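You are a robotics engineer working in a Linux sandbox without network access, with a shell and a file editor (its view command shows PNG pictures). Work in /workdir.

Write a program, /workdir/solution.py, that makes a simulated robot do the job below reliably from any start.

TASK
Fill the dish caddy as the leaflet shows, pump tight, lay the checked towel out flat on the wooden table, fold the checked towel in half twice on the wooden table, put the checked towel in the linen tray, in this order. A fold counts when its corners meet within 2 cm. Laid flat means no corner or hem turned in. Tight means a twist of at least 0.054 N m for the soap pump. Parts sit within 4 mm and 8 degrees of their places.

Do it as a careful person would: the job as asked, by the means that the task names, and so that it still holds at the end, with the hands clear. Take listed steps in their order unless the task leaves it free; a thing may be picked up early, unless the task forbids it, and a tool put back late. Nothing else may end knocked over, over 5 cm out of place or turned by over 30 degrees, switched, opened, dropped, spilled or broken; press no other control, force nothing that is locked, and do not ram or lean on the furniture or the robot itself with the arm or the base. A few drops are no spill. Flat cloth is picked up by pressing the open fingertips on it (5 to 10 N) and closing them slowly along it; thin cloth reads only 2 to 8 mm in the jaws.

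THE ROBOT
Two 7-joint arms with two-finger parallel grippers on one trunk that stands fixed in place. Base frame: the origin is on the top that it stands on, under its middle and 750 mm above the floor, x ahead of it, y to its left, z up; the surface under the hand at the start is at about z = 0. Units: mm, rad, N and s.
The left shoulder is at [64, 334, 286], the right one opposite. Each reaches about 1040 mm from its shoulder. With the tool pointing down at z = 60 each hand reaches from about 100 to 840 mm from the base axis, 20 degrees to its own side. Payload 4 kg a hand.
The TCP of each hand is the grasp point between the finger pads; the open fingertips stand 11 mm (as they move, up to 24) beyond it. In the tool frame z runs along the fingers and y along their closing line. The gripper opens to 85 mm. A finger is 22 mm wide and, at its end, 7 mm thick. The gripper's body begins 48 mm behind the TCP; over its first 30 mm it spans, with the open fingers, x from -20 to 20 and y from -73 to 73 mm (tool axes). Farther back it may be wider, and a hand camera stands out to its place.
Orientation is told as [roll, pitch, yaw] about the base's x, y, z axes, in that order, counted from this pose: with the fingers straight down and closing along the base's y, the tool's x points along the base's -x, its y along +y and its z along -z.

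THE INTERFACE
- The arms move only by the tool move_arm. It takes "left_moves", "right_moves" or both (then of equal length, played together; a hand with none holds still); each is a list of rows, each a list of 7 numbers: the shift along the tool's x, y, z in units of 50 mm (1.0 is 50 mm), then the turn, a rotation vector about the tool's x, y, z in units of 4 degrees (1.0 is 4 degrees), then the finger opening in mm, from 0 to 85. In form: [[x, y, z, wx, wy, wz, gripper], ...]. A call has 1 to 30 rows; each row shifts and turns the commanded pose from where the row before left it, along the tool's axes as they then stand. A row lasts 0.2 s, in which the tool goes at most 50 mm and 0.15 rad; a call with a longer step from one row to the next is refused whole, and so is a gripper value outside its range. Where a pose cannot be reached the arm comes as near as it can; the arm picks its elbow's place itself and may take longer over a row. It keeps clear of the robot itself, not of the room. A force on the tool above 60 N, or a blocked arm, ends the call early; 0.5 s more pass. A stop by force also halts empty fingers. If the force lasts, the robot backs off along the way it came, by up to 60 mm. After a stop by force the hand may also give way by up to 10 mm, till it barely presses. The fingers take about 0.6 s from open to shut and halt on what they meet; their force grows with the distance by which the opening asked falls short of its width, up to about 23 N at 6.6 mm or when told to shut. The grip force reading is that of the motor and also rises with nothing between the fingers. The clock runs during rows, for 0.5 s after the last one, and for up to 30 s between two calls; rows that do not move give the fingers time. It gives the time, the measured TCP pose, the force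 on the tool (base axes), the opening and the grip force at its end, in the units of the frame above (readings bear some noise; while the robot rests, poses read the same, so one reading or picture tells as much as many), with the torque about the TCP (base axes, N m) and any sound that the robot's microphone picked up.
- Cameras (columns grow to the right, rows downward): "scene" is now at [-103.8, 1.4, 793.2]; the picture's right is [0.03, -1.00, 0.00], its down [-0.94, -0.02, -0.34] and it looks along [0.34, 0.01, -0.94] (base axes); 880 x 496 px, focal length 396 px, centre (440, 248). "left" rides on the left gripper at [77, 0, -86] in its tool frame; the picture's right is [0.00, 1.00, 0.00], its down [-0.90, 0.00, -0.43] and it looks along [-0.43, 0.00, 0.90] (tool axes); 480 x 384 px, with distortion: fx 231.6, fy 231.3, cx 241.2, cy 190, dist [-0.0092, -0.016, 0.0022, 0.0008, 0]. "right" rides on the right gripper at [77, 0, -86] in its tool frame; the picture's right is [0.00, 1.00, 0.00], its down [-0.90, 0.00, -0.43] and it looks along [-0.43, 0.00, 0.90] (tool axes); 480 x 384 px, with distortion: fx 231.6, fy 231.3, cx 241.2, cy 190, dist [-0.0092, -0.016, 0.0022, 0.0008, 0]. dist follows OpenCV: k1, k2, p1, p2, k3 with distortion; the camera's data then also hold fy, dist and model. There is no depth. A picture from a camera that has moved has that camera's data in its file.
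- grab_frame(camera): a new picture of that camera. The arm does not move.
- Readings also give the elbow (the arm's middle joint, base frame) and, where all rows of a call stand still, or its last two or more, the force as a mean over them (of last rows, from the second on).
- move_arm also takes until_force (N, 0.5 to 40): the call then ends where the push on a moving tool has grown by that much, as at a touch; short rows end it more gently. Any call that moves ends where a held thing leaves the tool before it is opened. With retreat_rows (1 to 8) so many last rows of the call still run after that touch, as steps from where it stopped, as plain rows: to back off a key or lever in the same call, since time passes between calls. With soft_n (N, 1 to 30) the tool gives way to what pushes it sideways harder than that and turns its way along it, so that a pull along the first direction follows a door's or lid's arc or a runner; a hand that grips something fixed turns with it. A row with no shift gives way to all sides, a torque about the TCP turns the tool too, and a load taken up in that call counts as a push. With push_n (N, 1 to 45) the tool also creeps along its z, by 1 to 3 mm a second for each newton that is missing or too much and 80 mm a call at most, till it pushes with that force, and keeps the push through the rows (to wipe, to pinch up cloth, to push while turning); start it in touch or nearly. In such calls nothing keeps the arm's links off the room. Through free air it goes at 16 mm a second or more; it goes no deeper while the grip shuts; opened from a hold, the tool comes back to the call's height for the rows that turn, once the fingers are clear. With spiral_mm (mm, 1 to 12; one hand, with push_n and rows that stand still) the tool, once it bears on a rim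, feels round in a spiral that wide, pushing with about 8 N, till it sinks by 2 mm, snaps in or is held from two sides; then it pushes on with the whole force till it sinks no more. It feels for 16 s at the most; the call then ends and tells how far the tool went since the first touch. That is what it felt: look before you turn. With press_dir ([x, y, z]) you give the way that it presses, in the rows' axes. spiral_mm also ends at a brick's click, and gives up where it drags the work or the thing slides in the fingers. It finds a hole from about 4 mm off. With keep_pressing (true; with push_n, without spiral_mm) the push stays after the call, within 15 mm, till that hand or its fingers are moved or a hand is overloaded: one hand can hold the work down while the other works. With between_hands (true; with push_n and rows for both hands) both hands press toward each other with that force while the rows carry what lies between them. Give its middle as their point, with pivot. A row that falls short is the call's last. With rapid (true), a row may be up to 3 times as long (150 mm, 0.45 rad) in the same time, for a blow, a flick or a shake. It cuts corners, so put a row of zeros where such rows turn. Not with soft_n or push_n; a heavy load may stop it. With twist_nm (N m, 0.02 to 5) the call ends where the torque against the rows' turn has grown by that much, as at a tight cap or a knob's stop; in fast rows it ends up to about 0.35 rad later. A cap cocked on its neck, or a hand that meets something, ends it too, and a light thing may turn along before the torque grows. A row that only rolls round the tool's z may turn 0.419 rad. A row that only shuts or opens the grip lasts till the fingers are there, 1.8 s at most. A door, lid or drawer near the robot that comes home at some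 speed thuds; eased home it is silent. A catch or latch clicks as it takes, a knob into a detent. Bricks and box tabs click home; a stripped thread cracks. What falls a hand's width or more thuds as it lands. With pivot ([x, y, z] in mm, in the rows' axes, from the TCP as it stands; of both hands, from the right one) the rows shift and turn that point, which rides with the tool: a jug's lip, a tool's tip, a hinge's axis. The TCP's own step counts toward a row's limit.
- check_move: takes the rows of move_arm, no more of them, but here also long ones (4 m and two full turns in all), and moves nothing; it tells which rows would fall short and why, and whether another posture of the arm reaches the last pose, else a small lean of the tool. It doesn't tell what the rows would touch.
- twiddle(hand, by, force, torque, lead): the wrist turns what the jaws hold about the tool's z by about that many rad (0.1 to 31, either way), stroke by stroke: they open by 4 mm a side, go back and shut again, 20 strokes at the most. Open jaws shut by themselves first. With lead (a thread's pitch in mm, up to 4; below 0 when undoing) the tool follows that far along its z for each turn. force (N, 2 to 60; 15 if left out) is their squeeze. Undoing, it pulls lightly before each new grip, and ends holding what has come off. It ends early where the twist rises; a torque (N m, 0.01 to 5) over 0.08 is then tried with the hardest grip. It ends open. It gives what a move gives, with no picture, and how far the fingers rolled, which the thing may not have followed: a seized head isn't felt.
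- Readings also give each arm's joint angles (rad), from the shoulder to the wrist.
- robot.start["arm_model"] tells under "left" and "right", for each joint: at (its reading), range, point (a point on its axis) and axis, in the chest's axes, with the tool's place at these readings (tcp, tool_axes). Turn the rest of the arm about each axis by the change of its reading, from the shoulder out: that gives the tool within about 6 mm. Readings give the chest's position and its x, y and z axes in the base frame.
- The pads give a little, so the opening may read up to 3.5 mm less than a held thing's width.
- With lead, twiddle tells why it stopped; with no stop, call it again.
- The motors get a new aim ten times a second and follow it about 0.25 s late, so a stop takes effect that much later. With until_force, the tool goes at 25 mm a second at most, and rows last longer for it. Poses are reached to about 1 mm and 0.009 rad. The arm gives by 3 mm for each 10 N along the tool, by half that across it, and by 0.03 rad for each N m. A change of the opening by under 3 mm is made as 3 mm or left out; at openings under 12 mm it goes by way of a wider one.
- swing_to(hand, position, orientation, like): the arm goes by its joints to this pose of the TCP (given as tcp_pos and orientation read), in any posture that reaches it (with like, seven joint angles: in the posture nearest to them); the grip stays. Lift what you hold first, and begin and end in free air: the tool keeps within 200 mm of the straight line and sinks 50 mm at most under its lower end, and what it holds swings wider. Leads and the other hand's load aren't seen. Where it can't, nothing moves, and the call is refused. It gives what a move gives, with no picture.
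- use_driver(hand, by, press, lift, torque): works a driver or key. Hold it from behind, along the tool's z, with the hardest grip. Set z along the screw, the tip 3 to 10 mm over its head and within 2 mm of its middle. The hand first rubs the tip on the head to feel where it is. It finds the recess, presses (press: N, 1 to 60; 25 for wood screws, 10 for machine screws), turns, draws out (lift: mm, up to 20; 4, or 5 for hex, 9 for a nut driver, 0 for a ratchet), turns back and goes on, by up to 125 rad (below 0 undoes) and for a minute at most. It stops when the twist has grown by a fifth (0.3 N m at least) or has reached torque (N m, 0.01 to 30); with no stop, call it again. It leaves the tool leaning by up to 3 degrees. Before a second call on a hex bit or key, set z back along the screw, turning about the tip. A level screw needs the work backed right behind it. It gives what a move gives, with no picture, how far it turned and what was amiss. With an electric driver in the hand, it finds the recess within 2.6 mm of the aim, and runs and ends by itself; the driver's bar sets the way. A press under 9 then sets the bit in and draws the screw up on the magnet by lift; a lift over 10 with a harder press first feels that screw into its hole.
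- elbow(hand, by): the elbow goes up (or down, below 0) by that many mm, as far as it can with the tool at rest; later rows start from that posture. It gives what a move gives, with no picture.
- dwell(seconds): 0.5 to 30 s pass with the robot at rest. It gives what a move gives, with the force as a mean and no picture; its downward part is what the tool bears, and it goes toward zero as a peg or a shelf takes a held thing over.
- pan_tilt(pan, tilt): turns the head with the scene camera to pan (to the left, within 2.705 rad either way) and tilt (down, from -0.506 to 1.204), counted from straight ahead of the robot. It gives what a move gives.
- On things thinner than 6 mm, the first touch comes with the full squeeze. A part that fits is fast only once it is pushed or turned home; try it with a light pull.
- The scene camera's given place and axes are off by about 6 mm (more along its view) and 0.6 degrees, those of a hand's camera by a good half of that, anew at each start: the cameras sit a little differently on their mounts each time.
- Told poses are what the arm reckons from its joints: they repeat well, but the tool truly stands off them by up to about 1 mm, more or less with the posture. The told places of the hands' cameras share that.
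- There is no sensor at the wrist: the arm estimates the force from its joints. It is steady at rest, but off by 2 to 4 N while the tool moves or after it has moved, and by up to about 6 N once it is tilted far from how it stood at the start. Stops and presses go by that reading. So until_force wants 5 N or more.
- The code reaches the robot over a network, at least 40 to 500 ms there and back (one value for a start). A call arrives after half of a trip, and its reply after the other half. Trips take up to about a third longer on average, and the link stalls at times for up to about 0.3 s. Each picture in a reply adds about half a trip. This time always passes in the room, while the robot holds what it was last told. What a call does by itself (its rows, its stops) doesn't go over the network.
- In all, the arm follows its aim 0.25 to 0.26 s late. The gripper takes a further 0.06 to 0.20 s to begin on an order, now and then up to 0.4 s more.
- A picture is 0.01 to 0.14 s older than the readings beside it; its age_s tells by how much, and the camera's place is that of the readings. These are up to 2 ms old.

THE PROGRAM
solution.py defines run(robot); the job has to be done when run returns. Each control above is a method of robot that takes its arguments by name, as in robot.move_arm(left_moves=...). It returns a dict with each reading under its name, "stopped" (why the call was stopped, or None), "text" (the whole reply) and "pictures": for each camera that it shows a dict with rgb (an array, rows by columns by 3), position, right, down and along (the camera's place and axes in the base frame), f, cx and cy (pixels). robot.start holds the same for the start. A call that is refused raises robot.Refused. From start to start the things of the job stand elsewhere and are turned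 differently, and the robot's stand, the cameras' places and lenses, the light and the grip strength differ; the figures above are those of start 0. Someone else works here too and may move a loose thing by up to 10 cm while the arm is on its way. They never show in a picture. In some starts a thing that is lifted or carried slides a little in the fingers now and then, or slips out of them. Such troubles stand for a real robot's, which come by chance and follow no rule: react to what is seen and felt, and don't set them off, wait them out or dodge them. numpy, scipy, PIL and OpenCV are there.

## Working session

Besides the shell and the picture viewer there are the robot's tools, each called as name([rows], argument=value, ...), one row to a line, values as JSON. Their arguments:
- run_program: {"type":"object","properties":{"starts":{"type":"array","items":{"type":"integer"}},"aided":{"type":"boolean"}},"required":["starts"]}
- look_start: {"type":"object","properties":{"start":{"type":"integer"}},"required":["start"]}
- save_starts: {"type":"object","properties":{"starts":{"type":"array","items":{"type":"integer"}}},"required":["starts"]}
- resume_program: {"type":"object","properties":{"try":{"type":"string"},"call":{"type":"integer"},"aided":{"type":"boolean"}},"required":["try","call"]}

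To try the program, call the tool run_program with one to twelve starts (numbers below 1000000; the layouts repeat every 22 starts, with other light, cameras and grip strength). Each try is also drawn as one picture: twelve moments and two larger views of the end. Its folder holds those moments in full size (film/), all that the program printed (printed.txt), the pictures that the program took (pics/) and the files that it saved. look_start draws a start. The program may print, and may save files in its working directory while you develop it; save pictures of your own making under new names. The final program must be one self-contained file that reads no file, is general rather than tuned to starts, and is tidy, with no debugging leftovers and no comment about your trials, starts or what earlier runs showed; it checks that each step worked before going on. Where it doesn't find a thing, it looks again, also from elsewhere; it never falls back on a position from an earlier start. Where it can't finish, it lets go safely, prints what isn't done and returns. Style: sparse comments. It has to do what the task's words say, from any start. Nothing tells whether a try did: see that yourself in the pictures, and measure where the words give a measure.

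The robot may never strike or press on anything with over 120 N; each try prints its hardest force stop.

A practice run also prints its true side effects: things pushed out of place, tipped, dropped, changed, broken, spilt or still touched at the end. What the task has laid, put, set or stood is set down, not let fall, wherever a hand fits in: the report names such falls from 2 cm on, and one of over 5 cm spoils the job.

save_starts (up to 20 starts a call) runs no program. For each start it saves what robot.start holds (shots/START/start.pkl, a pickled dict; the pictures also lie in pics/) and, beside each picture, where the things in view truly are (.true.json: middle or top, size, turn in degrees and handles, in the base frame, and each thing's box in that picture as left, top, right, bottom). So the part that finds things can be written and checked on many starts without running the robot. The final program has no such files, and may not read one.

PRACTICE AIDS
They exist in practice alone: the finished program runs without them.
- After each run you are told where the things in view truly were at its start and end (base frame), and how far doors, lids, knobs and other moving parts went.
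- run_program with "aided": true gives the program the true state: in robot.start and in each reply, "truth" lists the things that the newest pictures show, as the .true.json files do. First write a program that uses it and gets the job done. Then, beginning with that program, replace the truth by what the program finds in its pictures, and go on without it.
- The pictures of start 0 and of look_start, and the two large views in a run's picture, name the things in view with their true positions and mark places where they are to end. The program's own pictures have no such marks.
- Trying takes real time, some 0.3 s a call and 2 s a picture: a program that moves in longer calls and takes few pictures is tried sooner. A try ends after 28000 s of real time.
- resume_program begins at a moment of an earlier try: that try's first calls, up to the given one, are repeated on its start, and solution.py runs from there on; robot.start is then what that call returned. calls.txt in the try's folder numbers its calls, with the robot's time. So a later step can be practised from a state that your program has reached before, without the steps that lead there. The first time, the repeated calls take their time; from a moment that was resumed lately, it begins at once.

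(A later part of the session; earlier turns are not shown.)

```bash
cd /workdir; for d in runs/10[1-3]_* runs/110_*; do n=$(ls $d/pics 2>/dev/null | wc -l); f=$(ls -t $d/pics/*.png 2>/dev/null| head -1); o=$(ls -tr $d/pics/*.png 2>/dev/null| head -1); echo $d pics $n first $(date -r $o +%H:%M) last $(date -r $f +%H:%M:%S) log $(date -r $d/log.txt +%H:%M:%S) film $(ls $d/film.png 2>/dev/null | wc -l) $(tail -1 $d/calls.txt 2>/dev/null | cut -c1-20); done; df -h /workdir | tail -1; du -sh runs
```

```text
runs/101_start1 pics 306 first 00:00 last 00:00:00 log 00:09:05 film 1 881 2012.5 s move_ar
runs/101_start12 pics 126 first 00:00 last 00:00:00 log 23:11:42 film 0
runs/101_start14 pics 140 first 00:00 last 00:00:00 log 23:13:33 film 0
runs/101_start15 pics 218 first 00:00 last 00:00:00 log 23:51:11 film 1 711 1461.3 s grab_fr
runs/101_start16 pics 130 first 00:00 last 00:00:00 log 23:11:29 film 0
runs/101_start17 pics 278 first 00:00 last 00:00:00 log 23:56:11 film 1 800 1723.8 s move_ar
runs/101_start18 pics 136 first 00:00 last 00:00:00 log 23:11:38 film 0
runs/101_start2 pics 298 first 00:00 last 00:00:00 log 00:10:02 film 1 881 2110.2 s move_ar
runs/101_start20 pics 134 first 00:00 last 00:00:00 log 23:11:49 film 0
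runs/101_start21 pics 358 first 00:00 last 00:00:00 log 23:24:00 film 1 460 931.7 s move_arm
runs/101_start6 pics 164 first 00:00 last 00:00:00 log 23:13:12 film 0
runs/101_start9 pics 314 first 00:00 last 00:00:00 log 23:11:43 film 0
runs/102_start21 pics 96 first 00:00 last 00:00:00 log 00:32:33 film 1 209 395.2 s move_arm
runs/102_start22 pics 70 first 00:00 last 00:00:00 log 01:09:16 film 0
runs/102_start23 pics 154 first 00:00 last 00:00:00 log 01:25:12 film 1 407 884.5 s move_arm
runs/102_start24 pics 96 first 00:00 last 00:00:00 log 01:15:35 film 1 271 649.0 s grab_fra
runs/102_start25 pics 114 first 00:00 last 00:00:00 log 01:20:14 film 1 342 741.1 s grab_fra
runs/102_start26 pics 146 first 00:00 last 00:00:00 log 01:23:53 film 1 395 902.9 s move_arm
runs/102_start27 pics 152 first 00:00 last 00:00:00 log 01:25:53 film 1 415 898.0 s move_arm
runs/102_start29 pics 112 first 00:00 last 00:00:00 log 01:22:53 film 1 337 913.9 s move_arm
runs/102_start30 pics 64 first 00:00 last 00:00:00 log 00:47:31 film 0
runs/102_start31 pics 156 first 00:00 last 00:00:00 log 00:59:54 film 1 303 747.1 s move_arm
runs/102_start35 pics 178 first 00:00 last 00:00:00 log 01:09:20 film 0
runs/102_start37 pics 178 first 00:00 last 00:00:00 log 01:18:30 film 1 459 899.7 s move_arm
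runs/103_start21 pics 176 first 00:00 last 00:00:00 log 02:08:55 film 1 438 905.2 s move_arm
runs/103_start22 pics 140 first 00:00 last 00:00:00 log 02:16:54 film 1 396 919.9 s move_arm
runs/103_start28 pics 156 first 00:00 last 00:00:00 log 02:16:02 film 1 428 900.8 s move_arm
runs/103_start30 pics 116 first 00:00 last 00:00:00 log 02:09:20 film 1 343 682.9 s grab_fra
runs/103_start31 pics 168 first 00:00 last 00:00:00 log 02:12:24 film 1 438 922.4 s move_arm
runs/103_start32 pics 152 first 00:00 last 00:00:00 log 02:18:13 film 1 409 925.0 s move_arm
runs/103_start33 pics 160 first 00:00 last 00:00:00 log 02:09:39 film 1 445 900.4 s move_arm
runs/103_start34 pics 168 first 00:00 last 00:00:00 log 02:17:16 film 1 426 917.5 s move_arm
runs/103_start35 pics 66 first 00:00 last 00:00:00 log 01:51:35 film 1 110 193.9 s move_arm
runs/110_start19 pics 244 first 00:00 last 00:00:00 log 05:13:11 film 1 725 1561.8 s grab_fr
runs/110_start22 pics 226 first 00:00 last 00:00:00 log 05:13:34 film 1 654 1624.3 s move_ar
runs/110_start25 pics 236 first 00:00 last 00:00:00 log 05:03:59 film 1 662 1390.9 s grab_fr
runs/110_start26 pics 202 first 00:00 last 00:00:00 log 04:50:52 film 1 567 1295.8 s move_ar
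runs/110_start27 pics 256 first 00:00 last 00:00:00 log 05:19:31 film 1 750 1615.8 s move_ar
runs/110_start28 pics 208 first 00:00 last 00:00:00 log 04:57:35 film 1 599 1396.0 s grab_fr
runs/110_start30 pics 164 first 00:00 last 00:00:00 log 04:26:44 film 0
runs/110_start32 pics 240 first 00:00 last 00:00:00 log 05:13:57 film 1 672 1611.8 s move_ar
runs/110_start33 pics 250 first 00:00 last 00:00:00 log 05:19:30 film 1 750 1625.6 s move_ar
runs/110_start35 pics 182 first 00:00 last 00:00:00 log 04:26:43 film 0
/dev/vda        252G  5.9G   76G   8% /
4.3G	runs
```

```bash
cd /workdir; cat dev/core.py
```

```text
import collections
import contextlib
import functools
import itertools
import math

import cv2
import numpy as np
from scipy import ndimage, spatial
from scipy.spatial.transform import Rotation

UP = np.array([0.0, 0.0, 1.0])
POINTING_DOWN = np.diag([-1.0, 1.0, -1.0])
HANDS = ("left", "right")
OPEN = 85.0
WRIST = 309.0
LENS = np.array([77.0, 0.0, -86.0])


class Failed(Exception):
    """A step did not work."""


class Slipped(Failed):
    """A held thing left the fingers."""


class Short(Failed):
    """A hand did not get where it was sent."""


# A picture that shows too little ends in one of the other errors; the step is then tried again as well.
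TROUBLE = Failed, ValueError, IndexError, ArithmeticError, cv2.error, spatial.QhullError


# ---------------------------------------------------------------- geometry

def vec(*a):
    return np.array(a, float)


def norm(v):
    return float(np.linalg.norm(v))


def unit(v):
    return np.asarray(v, float) / max(norm(v), 1e-9)


def rot(v):
    return Rotation.from_rotvec(np.asarray(v, float)).as_matrix()


def rotvec(R):
    return Rotation.from_matrix(R).as_rotvec()


def rz(a):
    c, s = math.cos(a), math.sin(a)
    return np.array([[c, -s, 0], [s, c, 0], [0, 0, 1.0]])


def heading(v):
    return math.atan2(v[1], v[0])


def flat(a):
    return vec(math.cos(a), math.sin(a), 0)


def wrap(a, period=2 * math.pi):
    return (a + period / 2) % period - period / 2


def at_height(p, z):
    return vec(p[0], p[1], z)


def level_grid(low, high, res, z):
    x, y = np.meshgrid(np.arange(low[0], high[0], res), np.arange(low[1], high[1], res), indexing="ij")
    return np.stack([x, y, np.full(x.shape, float(z))], -1)


def disc(radius):
    n = 2 * int(round(radius)) + 1
    return cv2.getStructuringElement(cv2.MORPH_ELLIPSE, (n, n))


def down(yaw=0.0, lean=0.0):
    """Tool axes: fingers down, their tips leaning by `lean` toward the heading `yaw`."""
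    return rz(yaw) @ rot([0, -lean, 0]) @ POINTING_DOWN


def spin_between(A, B):
    rel = B @ A.T
    return math.atan2(rel[1, 0] - rel[0, 1], rel[0, 0] + rel[1, 1])


def blend(start, goal, fractions, laps=0):
    """Poses on the straight line, with `laps` more turns about the vertical, and the angle turned."""
    (p0, R0), (p1, R1) = start, goal
    spin = spin_between(R0, R1)
    rest = rotvec(rz(-spin) @ R1 @ R0.T)
    spin += laps * 2 * math.pi
    return [(p0 + (p1 - p0) * t, rz(spin * t) @ rot(rest * t) @ R0) for t in fractions], abs(spin) + norm(rest)


def eased(n):
    t = np.arange(1, n + 1) / n
    return t * t * (3 - 2 * t)


# ---------------------------------------------------------------- the robot

def tip_length(width):
    """How far the fingertips stand beyond the TCP."""
    return 24 - 13 * ((width - 10) / 75) ** 2


def hand_blocks(width):
    """Convex pieces of fingers and palm in the tool frame, as (z, y from, y to, half x) sections."""
    e, g = tip_length(width), width / 2
    finger = [[(e, g, g + 7, 11), (e - 18, g, g + 13, 11), (e - 38, g, g + 15, 11)],
              [(e - 36, g + 1, g + 17, 14), (e - 50, g + 1, g + 23, 17), (e - 62, g + 1, g + 31, 18)],
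              [(e - 52, g, g + 20, 19), (-80, 8, 48 + g * 0.6, 19), (-100, 8, 48 + g * 0.4, 19)]]
    blocks = [[(x, s * y, z) for z, a, b, half in part for y in (a, b) for x in (-half, half)]
              for part in finger for s in (-1, 1)]
    blocks.append([(x, y, z) for z, half in ((-48, 20), (-100, 36)) for y in (-32, 32) for x in (-half, half)])
    return [np.array(b, float) for b in blocks]


class Arm:
    """Kinematics of one arm."""

    def __init__(self, model, chest):
        self.zero = np.array(model["at"])
        self.limit = np.array(model["range"])
        self.point = np.array(model["point"]) + chest
        self.axis = np.array([unit(a) for a in model["axis"]])
        self.tcp = np.array(model["tcp"]) + chest
        self.axes = np.array(model["tool_axes"]).T

    def forward(self, q):
        turns = Rotation.from_rotvec(self.axis * (q - self.zero)[:, None]).as_matrix()
        R, t, points, axes = np.eye(3), np.zeros(3), [], []
        for p, a, T in zip(self.point, self.axis, turns):
            points.append(R @ p + t)
            axes.append(R @ a)
            t = R @ (p - T @ p) + t
            R = R @ T
        return R @ self.tcp + t, R @ self.axes, np.array(points), np.array(axes)

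    def follow(self, q, p, R, steps=8):
        """The joint angles nearest to q that reach the pose, and the miss in mm."""
        miss = 1e9
        for _ in range(steps):
            tp, tR, points, axes = self.forward(q)
            err = np.r_[p - tp, 300 * rotvec(R @ tR.T)]
            miss = norm(err)
            if miss < 0.5:
                break
            J = np.vstack([np.cross(axes, tp - points).T, 300 * axes.T])
            step = J.T @ np.linalg.solve(J @ J.T + 100 * np.eye(6), err)
            q = q + step * min(1, 0.5 / max(norm(step), 1e-9))
        return q, miss

    def margin(self, q):
        return float(np.min(np.minimum(q - self.limit[:, 0], self.limit[:, 1] - q)))

    def solve(self, p, R):
        """The elbow-up posture for a pose and its margin to the joints' ends (below 0: out of reach)."""
        out = heading(p - WRIST * R[:, 2] - self.point[0])
        q = vec(out * np.sign(self.axis[0, 2]), 0.4, 0, 1.6, 0, 1.15, 0)
        _, tR, _, axes = self.forward(q)
        q[6] = spin_between(tR, R) * np.sign(axes[6, 2])
        q, miss = self.follow(q, p, R, 25)
        q = wrap(q)
        return q, min(self.margin(q), q[3] - 0.3) if miss < 2 else -1.0


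class View:
    """A picture with its camera."""

    def __init__(self, picture):
        self.tool = None
        self.rgb = np.ascontiguousarray(picture["rgb"])
        self.h, self.w = self.rgb.shape[:2]
        self.pos = np.array(picture["position"], float)
        u, _, vt = np.linalg.svd(np.array([picture[k] for k in ("right", "down", "along")], float).T)
        self.R = u @ vt
        self.f = vec(picture["f"], picture.get("fy", picture["f"]))
        self.c = vec(picture["cx"], picture["cy"]) - 0.5
        self.dist = np.array(picture.get("dist", np.zeros(5)), float)
        self.told = self.pos, self.R
        self.free = np.ones((self.h, self.w), np.uint8)

    def mount(self, offset):
        """Corrects the camera's place by a shift (mm) and a turn (mrad) in its own axes."""
        pos, R = self.told
        self.pos, self.R = pos + R @ offset[:3], R @ rot(offset[3:] / 1000)

    def mask_hand(self, p, R, width):
        self.tool = p, R
        for block in hand_blocks(width):
            hull = cv2.convexHull(np.clip(self.project(p + block @ R.T), -2000, 2000).astype(np.int32))
            cv2.fillConvexPoly(self.free, hull, 0)
        self.free = cv2.erode(self.free, disc(10))

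    def sees(self, P):
        uv = self.project(P)
        u, v = np.rint(uv[..., 0]).astype(int), np.rint(uv[..., 1]).astype(int)
        inside = (u >= 2) & (u < self.w - 2) & (v >= 2) & (v < self.h - 2) & ((P - self.pos) @ self.R[:, 2] > 20)
        return inside & (self.free[np.clip(v, 0, self.h - 1), np.clip(u, 0, self.w - 1)] > 0)

    def distort(self, n):
        k1, k2, p1, p2, k3 = self.dist
        x, y = n[..., 0], n[..., 1]
        r2 = np.minimum(x * x + y * y, 2.2)
        k = 1 + r2 * (k1 + r2 * (k2 + r2 * k3))
        return np.stack([x * k + 2 * p1 * x * y + p2 * (r2 + 2 * x * x),
                         y * k + 2 * p2 * x * y + p1 * (r2 + 2 * y * y)], -1)

    def project(self, P):
        c = (np.asarray(P, float) - self.pos) @ self.R
        return self.distort(c[..., :2] / np.maximum(c[..., 2:], 1.0)) * self.f + self.c

    def rays(self, uv):
        goal = (np.asarray(uv, float) - self.c) / self.f
        n = goal.copy()
        for _ in range(6):
            n += goal - self.distort(n)
        d = np.concatenate([n, np.ones(n.shape[:-1] + (1,))], -1) @ self.R.T
        return d / np.linalg.norm(d, axis=-1, keepdims=True)

    def on_plane(self, uv, z=0.0):
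        d = self.rays(uv)
        return self.pos + d * (z - self.pos[2]) / np.minimum(d[..., 2:], -1e-3)


class Rig:
    """Moves the hands along poses and takes pictures."""

    def __init__(self, robot):
        self.robot = robot
        self.now = robot.start
        chest = np.array(robot.start["chest position"])
        self.arm = {h: Arm(robot.start["arm_model"][h], chest) for h in HANDS}
        self.grip = {h: OPEN if self.width(h) > 20 else 0.0 for h in HANDS}
        self.offset = {camera: np.zeros(6) for camera in HANDS + ("scene",)}

    def pos(self, hand):
        return np.array(self.now[hand + "_tcp_pos"], float)

    def axes(self, hand):
        return Rotation.from_euler("xyz", self.now[hand + "_orientation"]).as_matrix() @ POINTING_DOWN

    def pose(self, hand):
        return self.pos(hand), self.axes(hand)

    def joints(self, hand):
        return np.array(self.now[hand + "_joint angles"], float)

    def width(self, hand):
        return self.now[hand + "_width"]

    def force(self, hand):
        return np.array(self.now[hand + "_wrist_force"], float)

    def call(self, name, **args):
        try:
            self.now = getattr(self.robot, name)(**args)
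        except self.robot.Refused as why:
            raise Failed(f"{name} was refused: {why}")
        stopped = self.now["stopped"]
        if stopped and "left the tool" in stopped:
            raise Slipped(stopped)
        return stopped

    def look(self, camera):
        view = View(self.robot.grab_frame(camera=camera)["pictures"][camera])
        view.mount(self.offset[camera])
        if camera in HANDS:
            view.mask_hand(*self.pose(camera), self.width(camera))
        return view

    def trace(self, paths, grips=None, **options):
        """Sends each hand through its list of poses, one row each. Returns why it stopped, if it did."""
        rows = {}
        for hand, poses in paths.items():
            p0, R0 = self.pose(hand)
            rows[hand] = []
            for i, (p, R) in enumerate(poses):
                grip = self.grip[hand] if grips is None else grips[i]
                row = *(R0.T @ (p - p0) / 50), *(rotvec(R0.T @ R) / math.radians(4)), grip
                rows[hand].append([float(x) for x in row])
                p0, R0 = p, R
            self.grip[hand] = rows[hand][-1][-1]
        for i in range(0, max(map(len, rows.values())), 30):
            stopped = self.call("move_arm", **{h + "_moves": r[i:i + 30] for h, r in rows.items()}, **options)
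            if stopped:
                return stopped
        return None

    def route(self, hand, goal):
        """Which way round the wrist should turn: (margin to the joints' ends, laps, angle)."""
        arm, start, options = self.arm[hand], self.pose(hand), []
        for laps in (0, 1, -1):
            angle = blend(start, goal, [], laps)[1]
            if laps and (angle > 7.5 or options[0][0] >= 0):
                continue
            n = math.ceil(max(angle / 0.4, norm(goal[0] - start[0]) / 70, 1))
            q, worst = self.joints(hand), 0.0
            for p, R in blend(start, goal, np.arange(1, n + 1) / n, laps)[0]:
                q, miss = arm.follow(q, p, R)
                worst = min(worst, arm.margin(q), 0 if miss < 3 else -1)
            options.append((worst, laps, angle))
        return max(options, key=lambda o: o[0] - 0.01 * o[2])

    def move(self, goals, step=45, ease=False, **options):
        """Straight lines to a pose for one hand or both. A stop that was not asked for is a failure."""
        if not goals:
            return None
        routes = {h: self.route(h, goal) for h, goal in goals.items()}
        rows = max(max(norm(goals[h][0] - self.pos(h)) / step, r[2] / 0.14) for h, r in routes.items())
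        n = max(1, math.ceil(rows * (1.5 if ease else 1)))
        fractions = eased(n) if ease else np.arange(1, n + 1) / n
        stopped = self.trace({h: blend(self.pose(h), goal, fractions, routes[h][1])[0]
                              for h, goal in goals.items()}, **options)
        if options:
            return stopped
        if stopped:
            raise Failed(stopped)
        for hand, (p, R) in goals.items():
            if norm(self.pos(hand) - p) > 12 or norm(rotvec(self.axes(hand).T @ R)) > 0.12:
                raise Short(f"the {hand} hand fell short of its goal")
        return None

    def shift(self, hands, by, **options):
        return self.move({h: (self.pos(h) + by, self.axes(h)) for h in hands}, **options)

    def set_grip(self, hands, width):
        self.trace({h: [self.pose(h)] for h in hands}, [width])

    def raise_elbow(self, hand):
        best = self.arm[hand].forward(self.arm[hand].solve(*self.pose(hand))[0])[2][3]
        elbow = np.array(self.now[hand + "_elbow"])
        if norm(elbow - best) > 110 and best[2] > elbow[2] + 10:
            self.call("elbow", hand=hand, by=float(best[2] - elbow[2]))

    def is_twisted(self, hand):
        """Whether the upper arm has drifted round, toward the end of its joints."""
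        q = self.joints(hand)
        return abs(q[2]) > 0.9 or q[1] < -0.15

    def fly(self, goals, height):
        """Up to a safe height, across, and down to the goals."""
        self.move({h: (at_height(self.pos(h), height), self.axes(h)) for h in goals if self.pos(h)[2] < height - 5})
        across = {h: (at_height(p, max(p[2], height)), R) for h, (p, R) in goals.items()}
        for hand, (p, R) in across.items():
            self.raise_elbow(hand)
            if self.route(hand, (p, R))[0] < -0.08:
                self.swing(hand, p, R)
        self.move(across)
        for hand in goals:
            self.raise_elbow(hand)
        if any(p[2] < height for p, _ in goals.values()):
            self.move(goals)

    def swing(self, hand, p, R):
        """Changes the arm's posture by its joints, well above the table."""
        high = 330
        for _ in range(4):
            if self.pos(hand)[2] < high - 15:
                with contextlib.suppress(Short):
                    self.move({hand: (at_height(self.pos(hand), high), self.axes(hand))})
        if self.pos(hand)[2] < 130:
            raise Short(f"the {hand} hand cannot rise")
        p = at_height(p, max(p[2], high))
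        try:
            self.call("swing_to", hand=hand, position=p.tolist(), like=self.arm[hand].solve(p, R)[0].tolist(),
                      orientation=Rotation.from_matrix(R @ POINTING_DOWN).as_euler("xyz").tolist())
        except Slipped:
            raise
        except Failed:
            self.detour(hand, p, R)

    def detour(self, hand, p, R):
        """Points the fingers down, and turns the wrist till the straight way to a pose is open."""
        def upright(p, R):
            hub = at_height(self.arm[hand].point[0], 300) + 430 * flat(heading(p - self.arm[hand].point[0]))
            return [(hub, down(spin_between(POINTING_DOWN, R) + a)) for a in (0, 0.6, 1.2, -0.6, -1.2)]

        for pose in [max(upright(*self.pose(hand)), key=lambda pose: self.route(hand, pose)[0]), *upright(p, R)]:
            self.move({hand: pose})
            self.raise_elbow(hand)
            if self.route(hand, (p, R))[0] > -0.08:
                return
```

```bash
cd /workdir; cat dev/shapes.py; uptime
```

```text
# ---------------------------------------------------------------- rigid things

def box(size, middle=(0, 0, 0)):
    return np.array([(x, y, z) for x in (-1, 1) for y in (-1, 1) for z in (-1, 1)]) * vec(*size) / 2 + middle


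def lathe(*rings, middle=(0, 0, 0), sides=32):
    """Points of a round solid from (radius, height) pairs."""
    return np.array([r * flat(a) + z * UP for r, z in rings for a in np.arange(sides) * 2 * math.pi / sides]) + middle


def pillow(size, radius, middle=(0, 0, 0)):
    """Points of a box with round edges."""
    return np.array([c + radius * unit(np.sign(c) * d) for c in box(vec(*size) - 2 * radius)
                     for d in itertools.product((0, 1), repeat=3) if any(d)]) + middle


def frame(size, middle):
    return box((*size, 0), middle)[[0, 2, 6, 4]]


class Shape:
    """Convex solids, each with a tone, and closed lines that show on their tops."""

    def __init__(self, solids, marks=(), spacing=4.5, cores=None):
        self.corners = np.vstack([points for points, _ in solids])
        self.tones = [tone for _, tone in solids]
        self.planes, self.cores, edges = [], [], []
        for k, (points, _) in enumerate(solids):
            hull = spatial.ConvexHull(points)
            self.planes.append(np.unique(hull.equations.round(5), axis=0))
            self.cores.append(points.mean(0) + 0.55 * (points[::len(points) // 17 | 1] - points.mean(0)))
            normal = hull.equations[:, :3]
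            for i, (face, near) in enumerate(zip(hull.simplices, hull.neighbors)):
                edges += [(*points[np.delete(face, n)], normal[i], normal[j], k)
                          for n, j in enumerate(near) if j > i and normal[i] @ normal[j] < 0.9999]
        self.cores = cores or self.cores
        edges += [(a, b, UP, 0 * UP, -1) for line in marks for a, b in zip(line, np.roll(line, 1, 0))]
        samples = [(a + (b - a) * (i + 0.5) / n, (b - a) / n, one, other, vec(k, 0, 0))
                   for a, b, one, other, k in edges for n in [math.ceil(norm(b - a) / spacing)] for i in range(n)]
        self.point, self.step, self.one, self.other, owner = np.array(samples).transpose(1, 0, 2)
        self.owner = owner[:, 0].astype(int)
        self.sharp = np.sum(self.one * self.other, 1) < 0.8


class Thing:
    """A shape at a place."""

    def __init__(self, shape, p=(0, 0, 0), R=np.eye(3)):
        self.shape, self.p, self.R, self.score = shape, np.array(p, float), R, 0.0

    def world(self, P):
        return self.p + np.asarray(P) @ self.R.T

    def own(self, P):
        return (P - self.p) @ self.R

    def nudged(self, x):
        return Thing(self.shape, self.p + x[:3], rot(x[3:6] / 1000) @ self.R)

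    def on(self, frame):
        return Thing(self.shape, frame.world(self.p), frame.R @ self.R)

    def within(self, frame):
        return Thing(self.shape, frame.own(self.p), frame.R.T @ self.R)

    def tilt(self):
        return math.acos(np.clip(self.R[2, 2], -1, 1))

    def distance(self, P):
        P = self.own(P)
        return np.min([(P @ planes[:, :3].T + planes[:, 3]).max(-1) for planes in self.shape.planes], 0)

    def hides(self, P, eye):
        P, eye, hidden = self.own(P), self.own(eye), np.zeros(len(P), bool)
        for planes in self.shape.planes:
            start = P @ planes[:, :3].T + planes[:, 3] + 0.15
            slope = (eye - P) @ planes[:, :3].T + 1e-9
            cut = -start / slope
            hidden |= np.where(slope < 0, cut, 0).max(1).clip(0) < np.where(slope > 0, cut, 1).min(1)
        return hidden

    def contour(self, eye, others=()):
        """Which edge samples show from the eye, and which of them bound their solid."""
        s = self.shape
        to = self.own(eye) - s.point
        one, other = np.sum(s.one * to, 1) > 0, np.sum(s.other * to, 1) > 0
        index = np.flatnonzero((one != other) | (one & other & s.sharp))
        for thing in (self, *others):
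            index = index[~thing.hides(self.world(s.point[index]), eye)]
        return index, (one != other)[index] & (s.owner[index] >= 0)


def ramp(x, low, high):
    return np.clip((x - low) / (high - low), 0, 1)


def features(view):
    """A picture's shades for finding edges, and how much each pixel looks like each tone."""
    c = cv2.GaussianBlur(view.rgb.astype(np.float32), (0, 0), 0.6)
    log = np.log(c + 8)
    light, red, yellow, blue = log.mean(2), log[..., 0] - log[..., 1], log[..., 1] - log[..., 2], log[..., 2].copy()
    grey, usual = ramp(yellow, 0.3, 0.18) * ramp(red, 0.35, 0.2), np.median(light[view.free > 0])
    return {"shades": np.dstack([c.mean(2), c[..., 0] - c[..., 1], c[..., 2] - c[..., 1]]),
            "grey": grey,
            "plain": grey * cv2.erode(ramp(red, -0.22, -0.12), disc(5)),
            "cream": ramp(light - usual, 0, 0.35) * grey,
            "slate": ramp(light - usual, 0.15, -0.25) * grey,
            "white": ramp(cv2.morphologyEx(blue, cv2.MORPH_TOPHAT, disc(9)), 0.1, 0.4) * grey,
            "black": ramp(light, 4.5, 3.8) * ramp(red, 0.5, 0.3),
            "wood": ramp(yellow, 0.14, 0.26) * ramp(red, 0.65, 0.5),
            "pink": ramp(red, 0.18, 0.32) * ramp(yellow, 0.12, 0.02),
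            "orange": ramp(red, 0.36, 0.56) * ramp(yellow, 0.05, 0.2)}


def pick(image, uv):
    uv = uv.astype(np.float32)
    return cv2.remap(image, uv[..., 0], uv[..., 1], cv2.INTER_LINEAR)


class Match:
    """A thing's contour in a picture, each sample snapped to the best edge across it."""

    def __init__(self, thing, view, reach, others=()):
        s, f = thing.shape, features(view)
        index, bounding = thing.contour(view.pos, others)
        seen = view.sees(thing.world(s.point[index]))
        index, bounding = index[seen], bounding[seen]
        self.view, self.own = view, s.point[index]
        P = thing.world(self.own)
        self.uv = view.project(P)
        t = view.project(P + s.step[index] @ thing.R.T) - self.uv
        length = np.linalg.norm(t, axis=1) + 1e-6
        t /= length[:, None]
        self.normal = np.c_[t[:, 1], -t[:, 0]]
        inside = view.project(thing.world(np.array([c.mean(0) for c in s.cores])[s.owner[index]]))
        self.normal *= np.sign(np.sum(self.normal * (self.uv - inside), 1) + 1e-9)[:, None]
        self.length = length * ((P - view.pos) @ view.R[:, 2]) / view.f[0]
        self.off = self.strength = np.zeros(len(index))
        if not len(index):
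            return
        steps = np.arange(-reach - 1.5, reach + 1.6, 0.5)
        line = self.uv[:, None] + steps[:, None] * self.normal[:, None]
        shades = sum(pick(f["shades"], line + a * t[:, None]) for a in (-1, 0, 1)) / 3
        edge = np.linalg.norm(shades[:, 2:] - shades[:, :-2], axis=2) / (shades[..., 0].mean(1, keepdims=True) + 15)
        liking = np.sqrt(edge) * np.exp(-(steps[1:-1] / reach) ** 2)
        for k, tone in enumerate(s.tones):
            rows = bounding & (s.owner[index] == k)
            if rows.any():
                within, without = (pick(f[tone], line[rows, 1:-1] + d * self.normal[rows, None]) for d in (-1.5, 1.5))
                liking[rows] *= 0.3 + 0.3 * within + np.maximum(within - without, 0)
        peak = (edge[:, 1:-1] >= edge[:, 2:]) & (edge[:, 1:-1] >= edge[:, :-2])
        k = np.argmax(liking[:, 1:-1] * peak, 1) + 1
        a, b, c = (edge[np.arange(len(k)), k + d] for d in (-1, 0, 1))
        self.off = np.clip(steps[k + 1] + 0.25 * (a - c) / np.minimum(a - 2 * b + c, -1e-9), -reach, reach)
        self.strength = peak.any(1) * b * b / (b * b + 0.05 ** 2)

    def misses(self, thing):
        return np.sum((self.view.project(thing.world(self.own)) - self.uv) * self.normal, 1) - self.off


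def settle(place, spread, views, others=(), reaches=(6, 4, 3, 2, 1.5)):
    """The parameters x, each of a likely size `spread`, with which the thing place(x) fits the pictures."""
    x, spread = np.zeros(len(spread)), np.array(spread, float)
    for reach in reaches:
        matches = [Match(place(x), view, reach, others) for view in views]
        weight = np.concatenate([m.strength * m.length for m in matches]) / 30
        misses = [np.concatenate([m.misses(thing) for m in matches])
                  for thing in map(place, [x, *(x + np.eye(len(x)) * 1e-3)])]
        r, J, dx = misses[0], (np.array(misses[1:]) - misses[0]).T / 1e-3, 0 * x
        for _ in range(5):
            w = weight / (1 + ((r + J @ dx) / (reach / 2.5)) ** 2) ** 2
            dx = -np.linalg.solve(J.T @ (J * w[:, None]) + np.diag(spread ** -2), J.T @ (w * r) + x / spread ** 2)
        x = x + dx
    return rate(place(x), views, others)


def rate(thing, views, others=()):
    """Scores a thing from 0 to 1 by the edges and tones at its place."""
    matches = [Match(thing, view, 2, others) for view in views]
    length = np.concatenate([m.length for m in matches])
    edges = length @ np.concatenate([m.strength * np.exp(-m.off ** 2) for m in matches]) / (length.sum() + 40)
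    tones = []
    for core, tone in zip(thing.shape.cores, thing.shape.tones):
        P, values = thing.world(core), []
        for view in views:
            seen = view.sees(P) & ~np.any([o.hides(P, view.pos) for o in others], 0)
            values += list(pick(features(view)[tone], view.project(P)[None])[0][seen])
        tones += [np.mean(values)] if values else []
    thing.score = float(edges * math.sqrt(np.mean(tones))) if tones else 0.0
    return thing


def refine(thing, views, others=(), spread=(10, 10, 6, 150, 150, 200)):
    return settle(thing.nudged, spread, views, others)


class Evidence:
    """The edges and tones of several pictures, gathered in a block of space over the table."""

    STOREY, WAYS = 4.0, 8

    def __init__(self, views, low, high, tones, res=2.5, top=108):
        self.low, self.res = vec(*low[:2], 0), res
        self.grid = level_grid(low, high, res, 0)
        levels = np.arange(0, top, self.STOREY)
        self.edges = np.zeros((len(levels), self.WAYS, *self.grid.shape[:2]), np.float32)
        self.tones = {tone: np.zeros_like(self.edges[:, 0]) for tone in tones}
        for k, z in enumerate(levels):
            count = np.zeros(self.grid.shape[:2], np.float32)
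            for view in views:
                uv, seen = view.project(self.grid + z * UP), view.sees(self.grid + z * UP)
                shades = pick(features(view)["shades"], uv)
                gx, gy = (g / (cv2.blur(shades[..., 0], (5, 5))[..., None] + 15) for g in np.gradient(shades, axis=(0, 1)))
                xx, yy, xy = ((a * b).sum(2) for a, b in ((gx, gx), (gy, gy), (gx, gy)))
                for way in range(self.WAYS):
                    a = 2 * math.pi * way / self.WAYS
                    across = np.maximum((yy - xx) * math.cos(a) - 2 * xy * math.sin(a) - 0.5 * (xx + yy), 0)
                    self.edges[k, way] += seen * cv2.dilate(across / (across + 0.06 ** 2 + 0.1 * (xx + yy)), disc(1))
                for tone in tones:
                    self.tones[tone][k] += seen * pick(features(view)[tone], uv)
                count += seen
            for volume in (self.edges, *self.tones.values()):
                volume[k] /= np.maximum(count, min(2, len(views)))

    def gather(self, layers, P, weights):
        total = np.zeros(self.grid.shape[:2], np.float32)
        nx, ny = total.shape
        for layer, (i, j), w in zip(layers, np.rint(P[:, :2] / self.res).astype(int), weights / np.sum(weights)):
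            if abs(i) < nx and abs(j) < ny:
                total[max(-i, 0):nx - max(i, 0), max(-j, 0):ny - max(j, 0)] += \
                    w * layer[max(i, 0):nx + min(i, 0), max(j, 0):ny + min(j, 0)]
        return total

    def level(self, P):
        return np.clip(np.rint(P[:, 2] / self.STOREY).astype(int), 0, len(self.edges) - 1)

    def guesses(self, shape, rests, count):
        """The likeliest poses of a shape among its ways to rest: (axes, turns about the vertical, floors)."""
        found = []
        for rest, yaws, floors in rests:
            index = Thing(shape, R=rest).contour(UP * 5000)[0]
            step = shape.step[index] @ rest.T
            index = index[np.abs(step[:, 2]) < 0.7 * np.linalg.norm(step, axis=1)]
            index = index[::len(index) // 90 + 1]
            for yaw, floor in itertools.product(yaws, floors):
                R = rz(yaw) @ rest
                thing = Thing(shape, UP * (floor - (shape.corners @ R[2]).min()), R)
                P, step = thing.world(shape.point[index]), shape.step[index] @ R.T
                ways = np.rint(np.arctan2(step[:, 1], step[:, 0]) / math.pi * self.WAYS).astype(int) % self.WAYS
                score = self.gather([self.edges[k, w] for k, w in zip(self.level(P), ways)], P, np.linalg.norm(step, axis=1))
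                cores = [(thing.world(core[::2]), tone) for core, tone in zip(shape.cores, shape.tones)]
                P = np.vstack([core for core, _ in cores])
                score *= self.gather([self.tones[tone][k] for core, tone in cores for k in self.level(core)], P, np.ones(len(P)))
                for _ in range(2):
                    i, j = np.unravel_index(np.argmax(score), score.shape)
                    found.append(Thing(shape, thing.p + self.grid[i, j], R))
                    found[-1].score = float(score[i, j])
                    score[max(i - 6, 0):i + 7, max(j - 6, 0):j + 7] = 0
        best = []
        for thing in sorted(found, key=lambda t: -t.score):
            if len(best) < count and sum(norm(thing.p - b.p) < 20 for b in best) < 0.6 * count:
                best.append(thing)
        return best
 05:24:01 up 19:29,  0 users,  load average: 0.07, 0.04, 0.92
```

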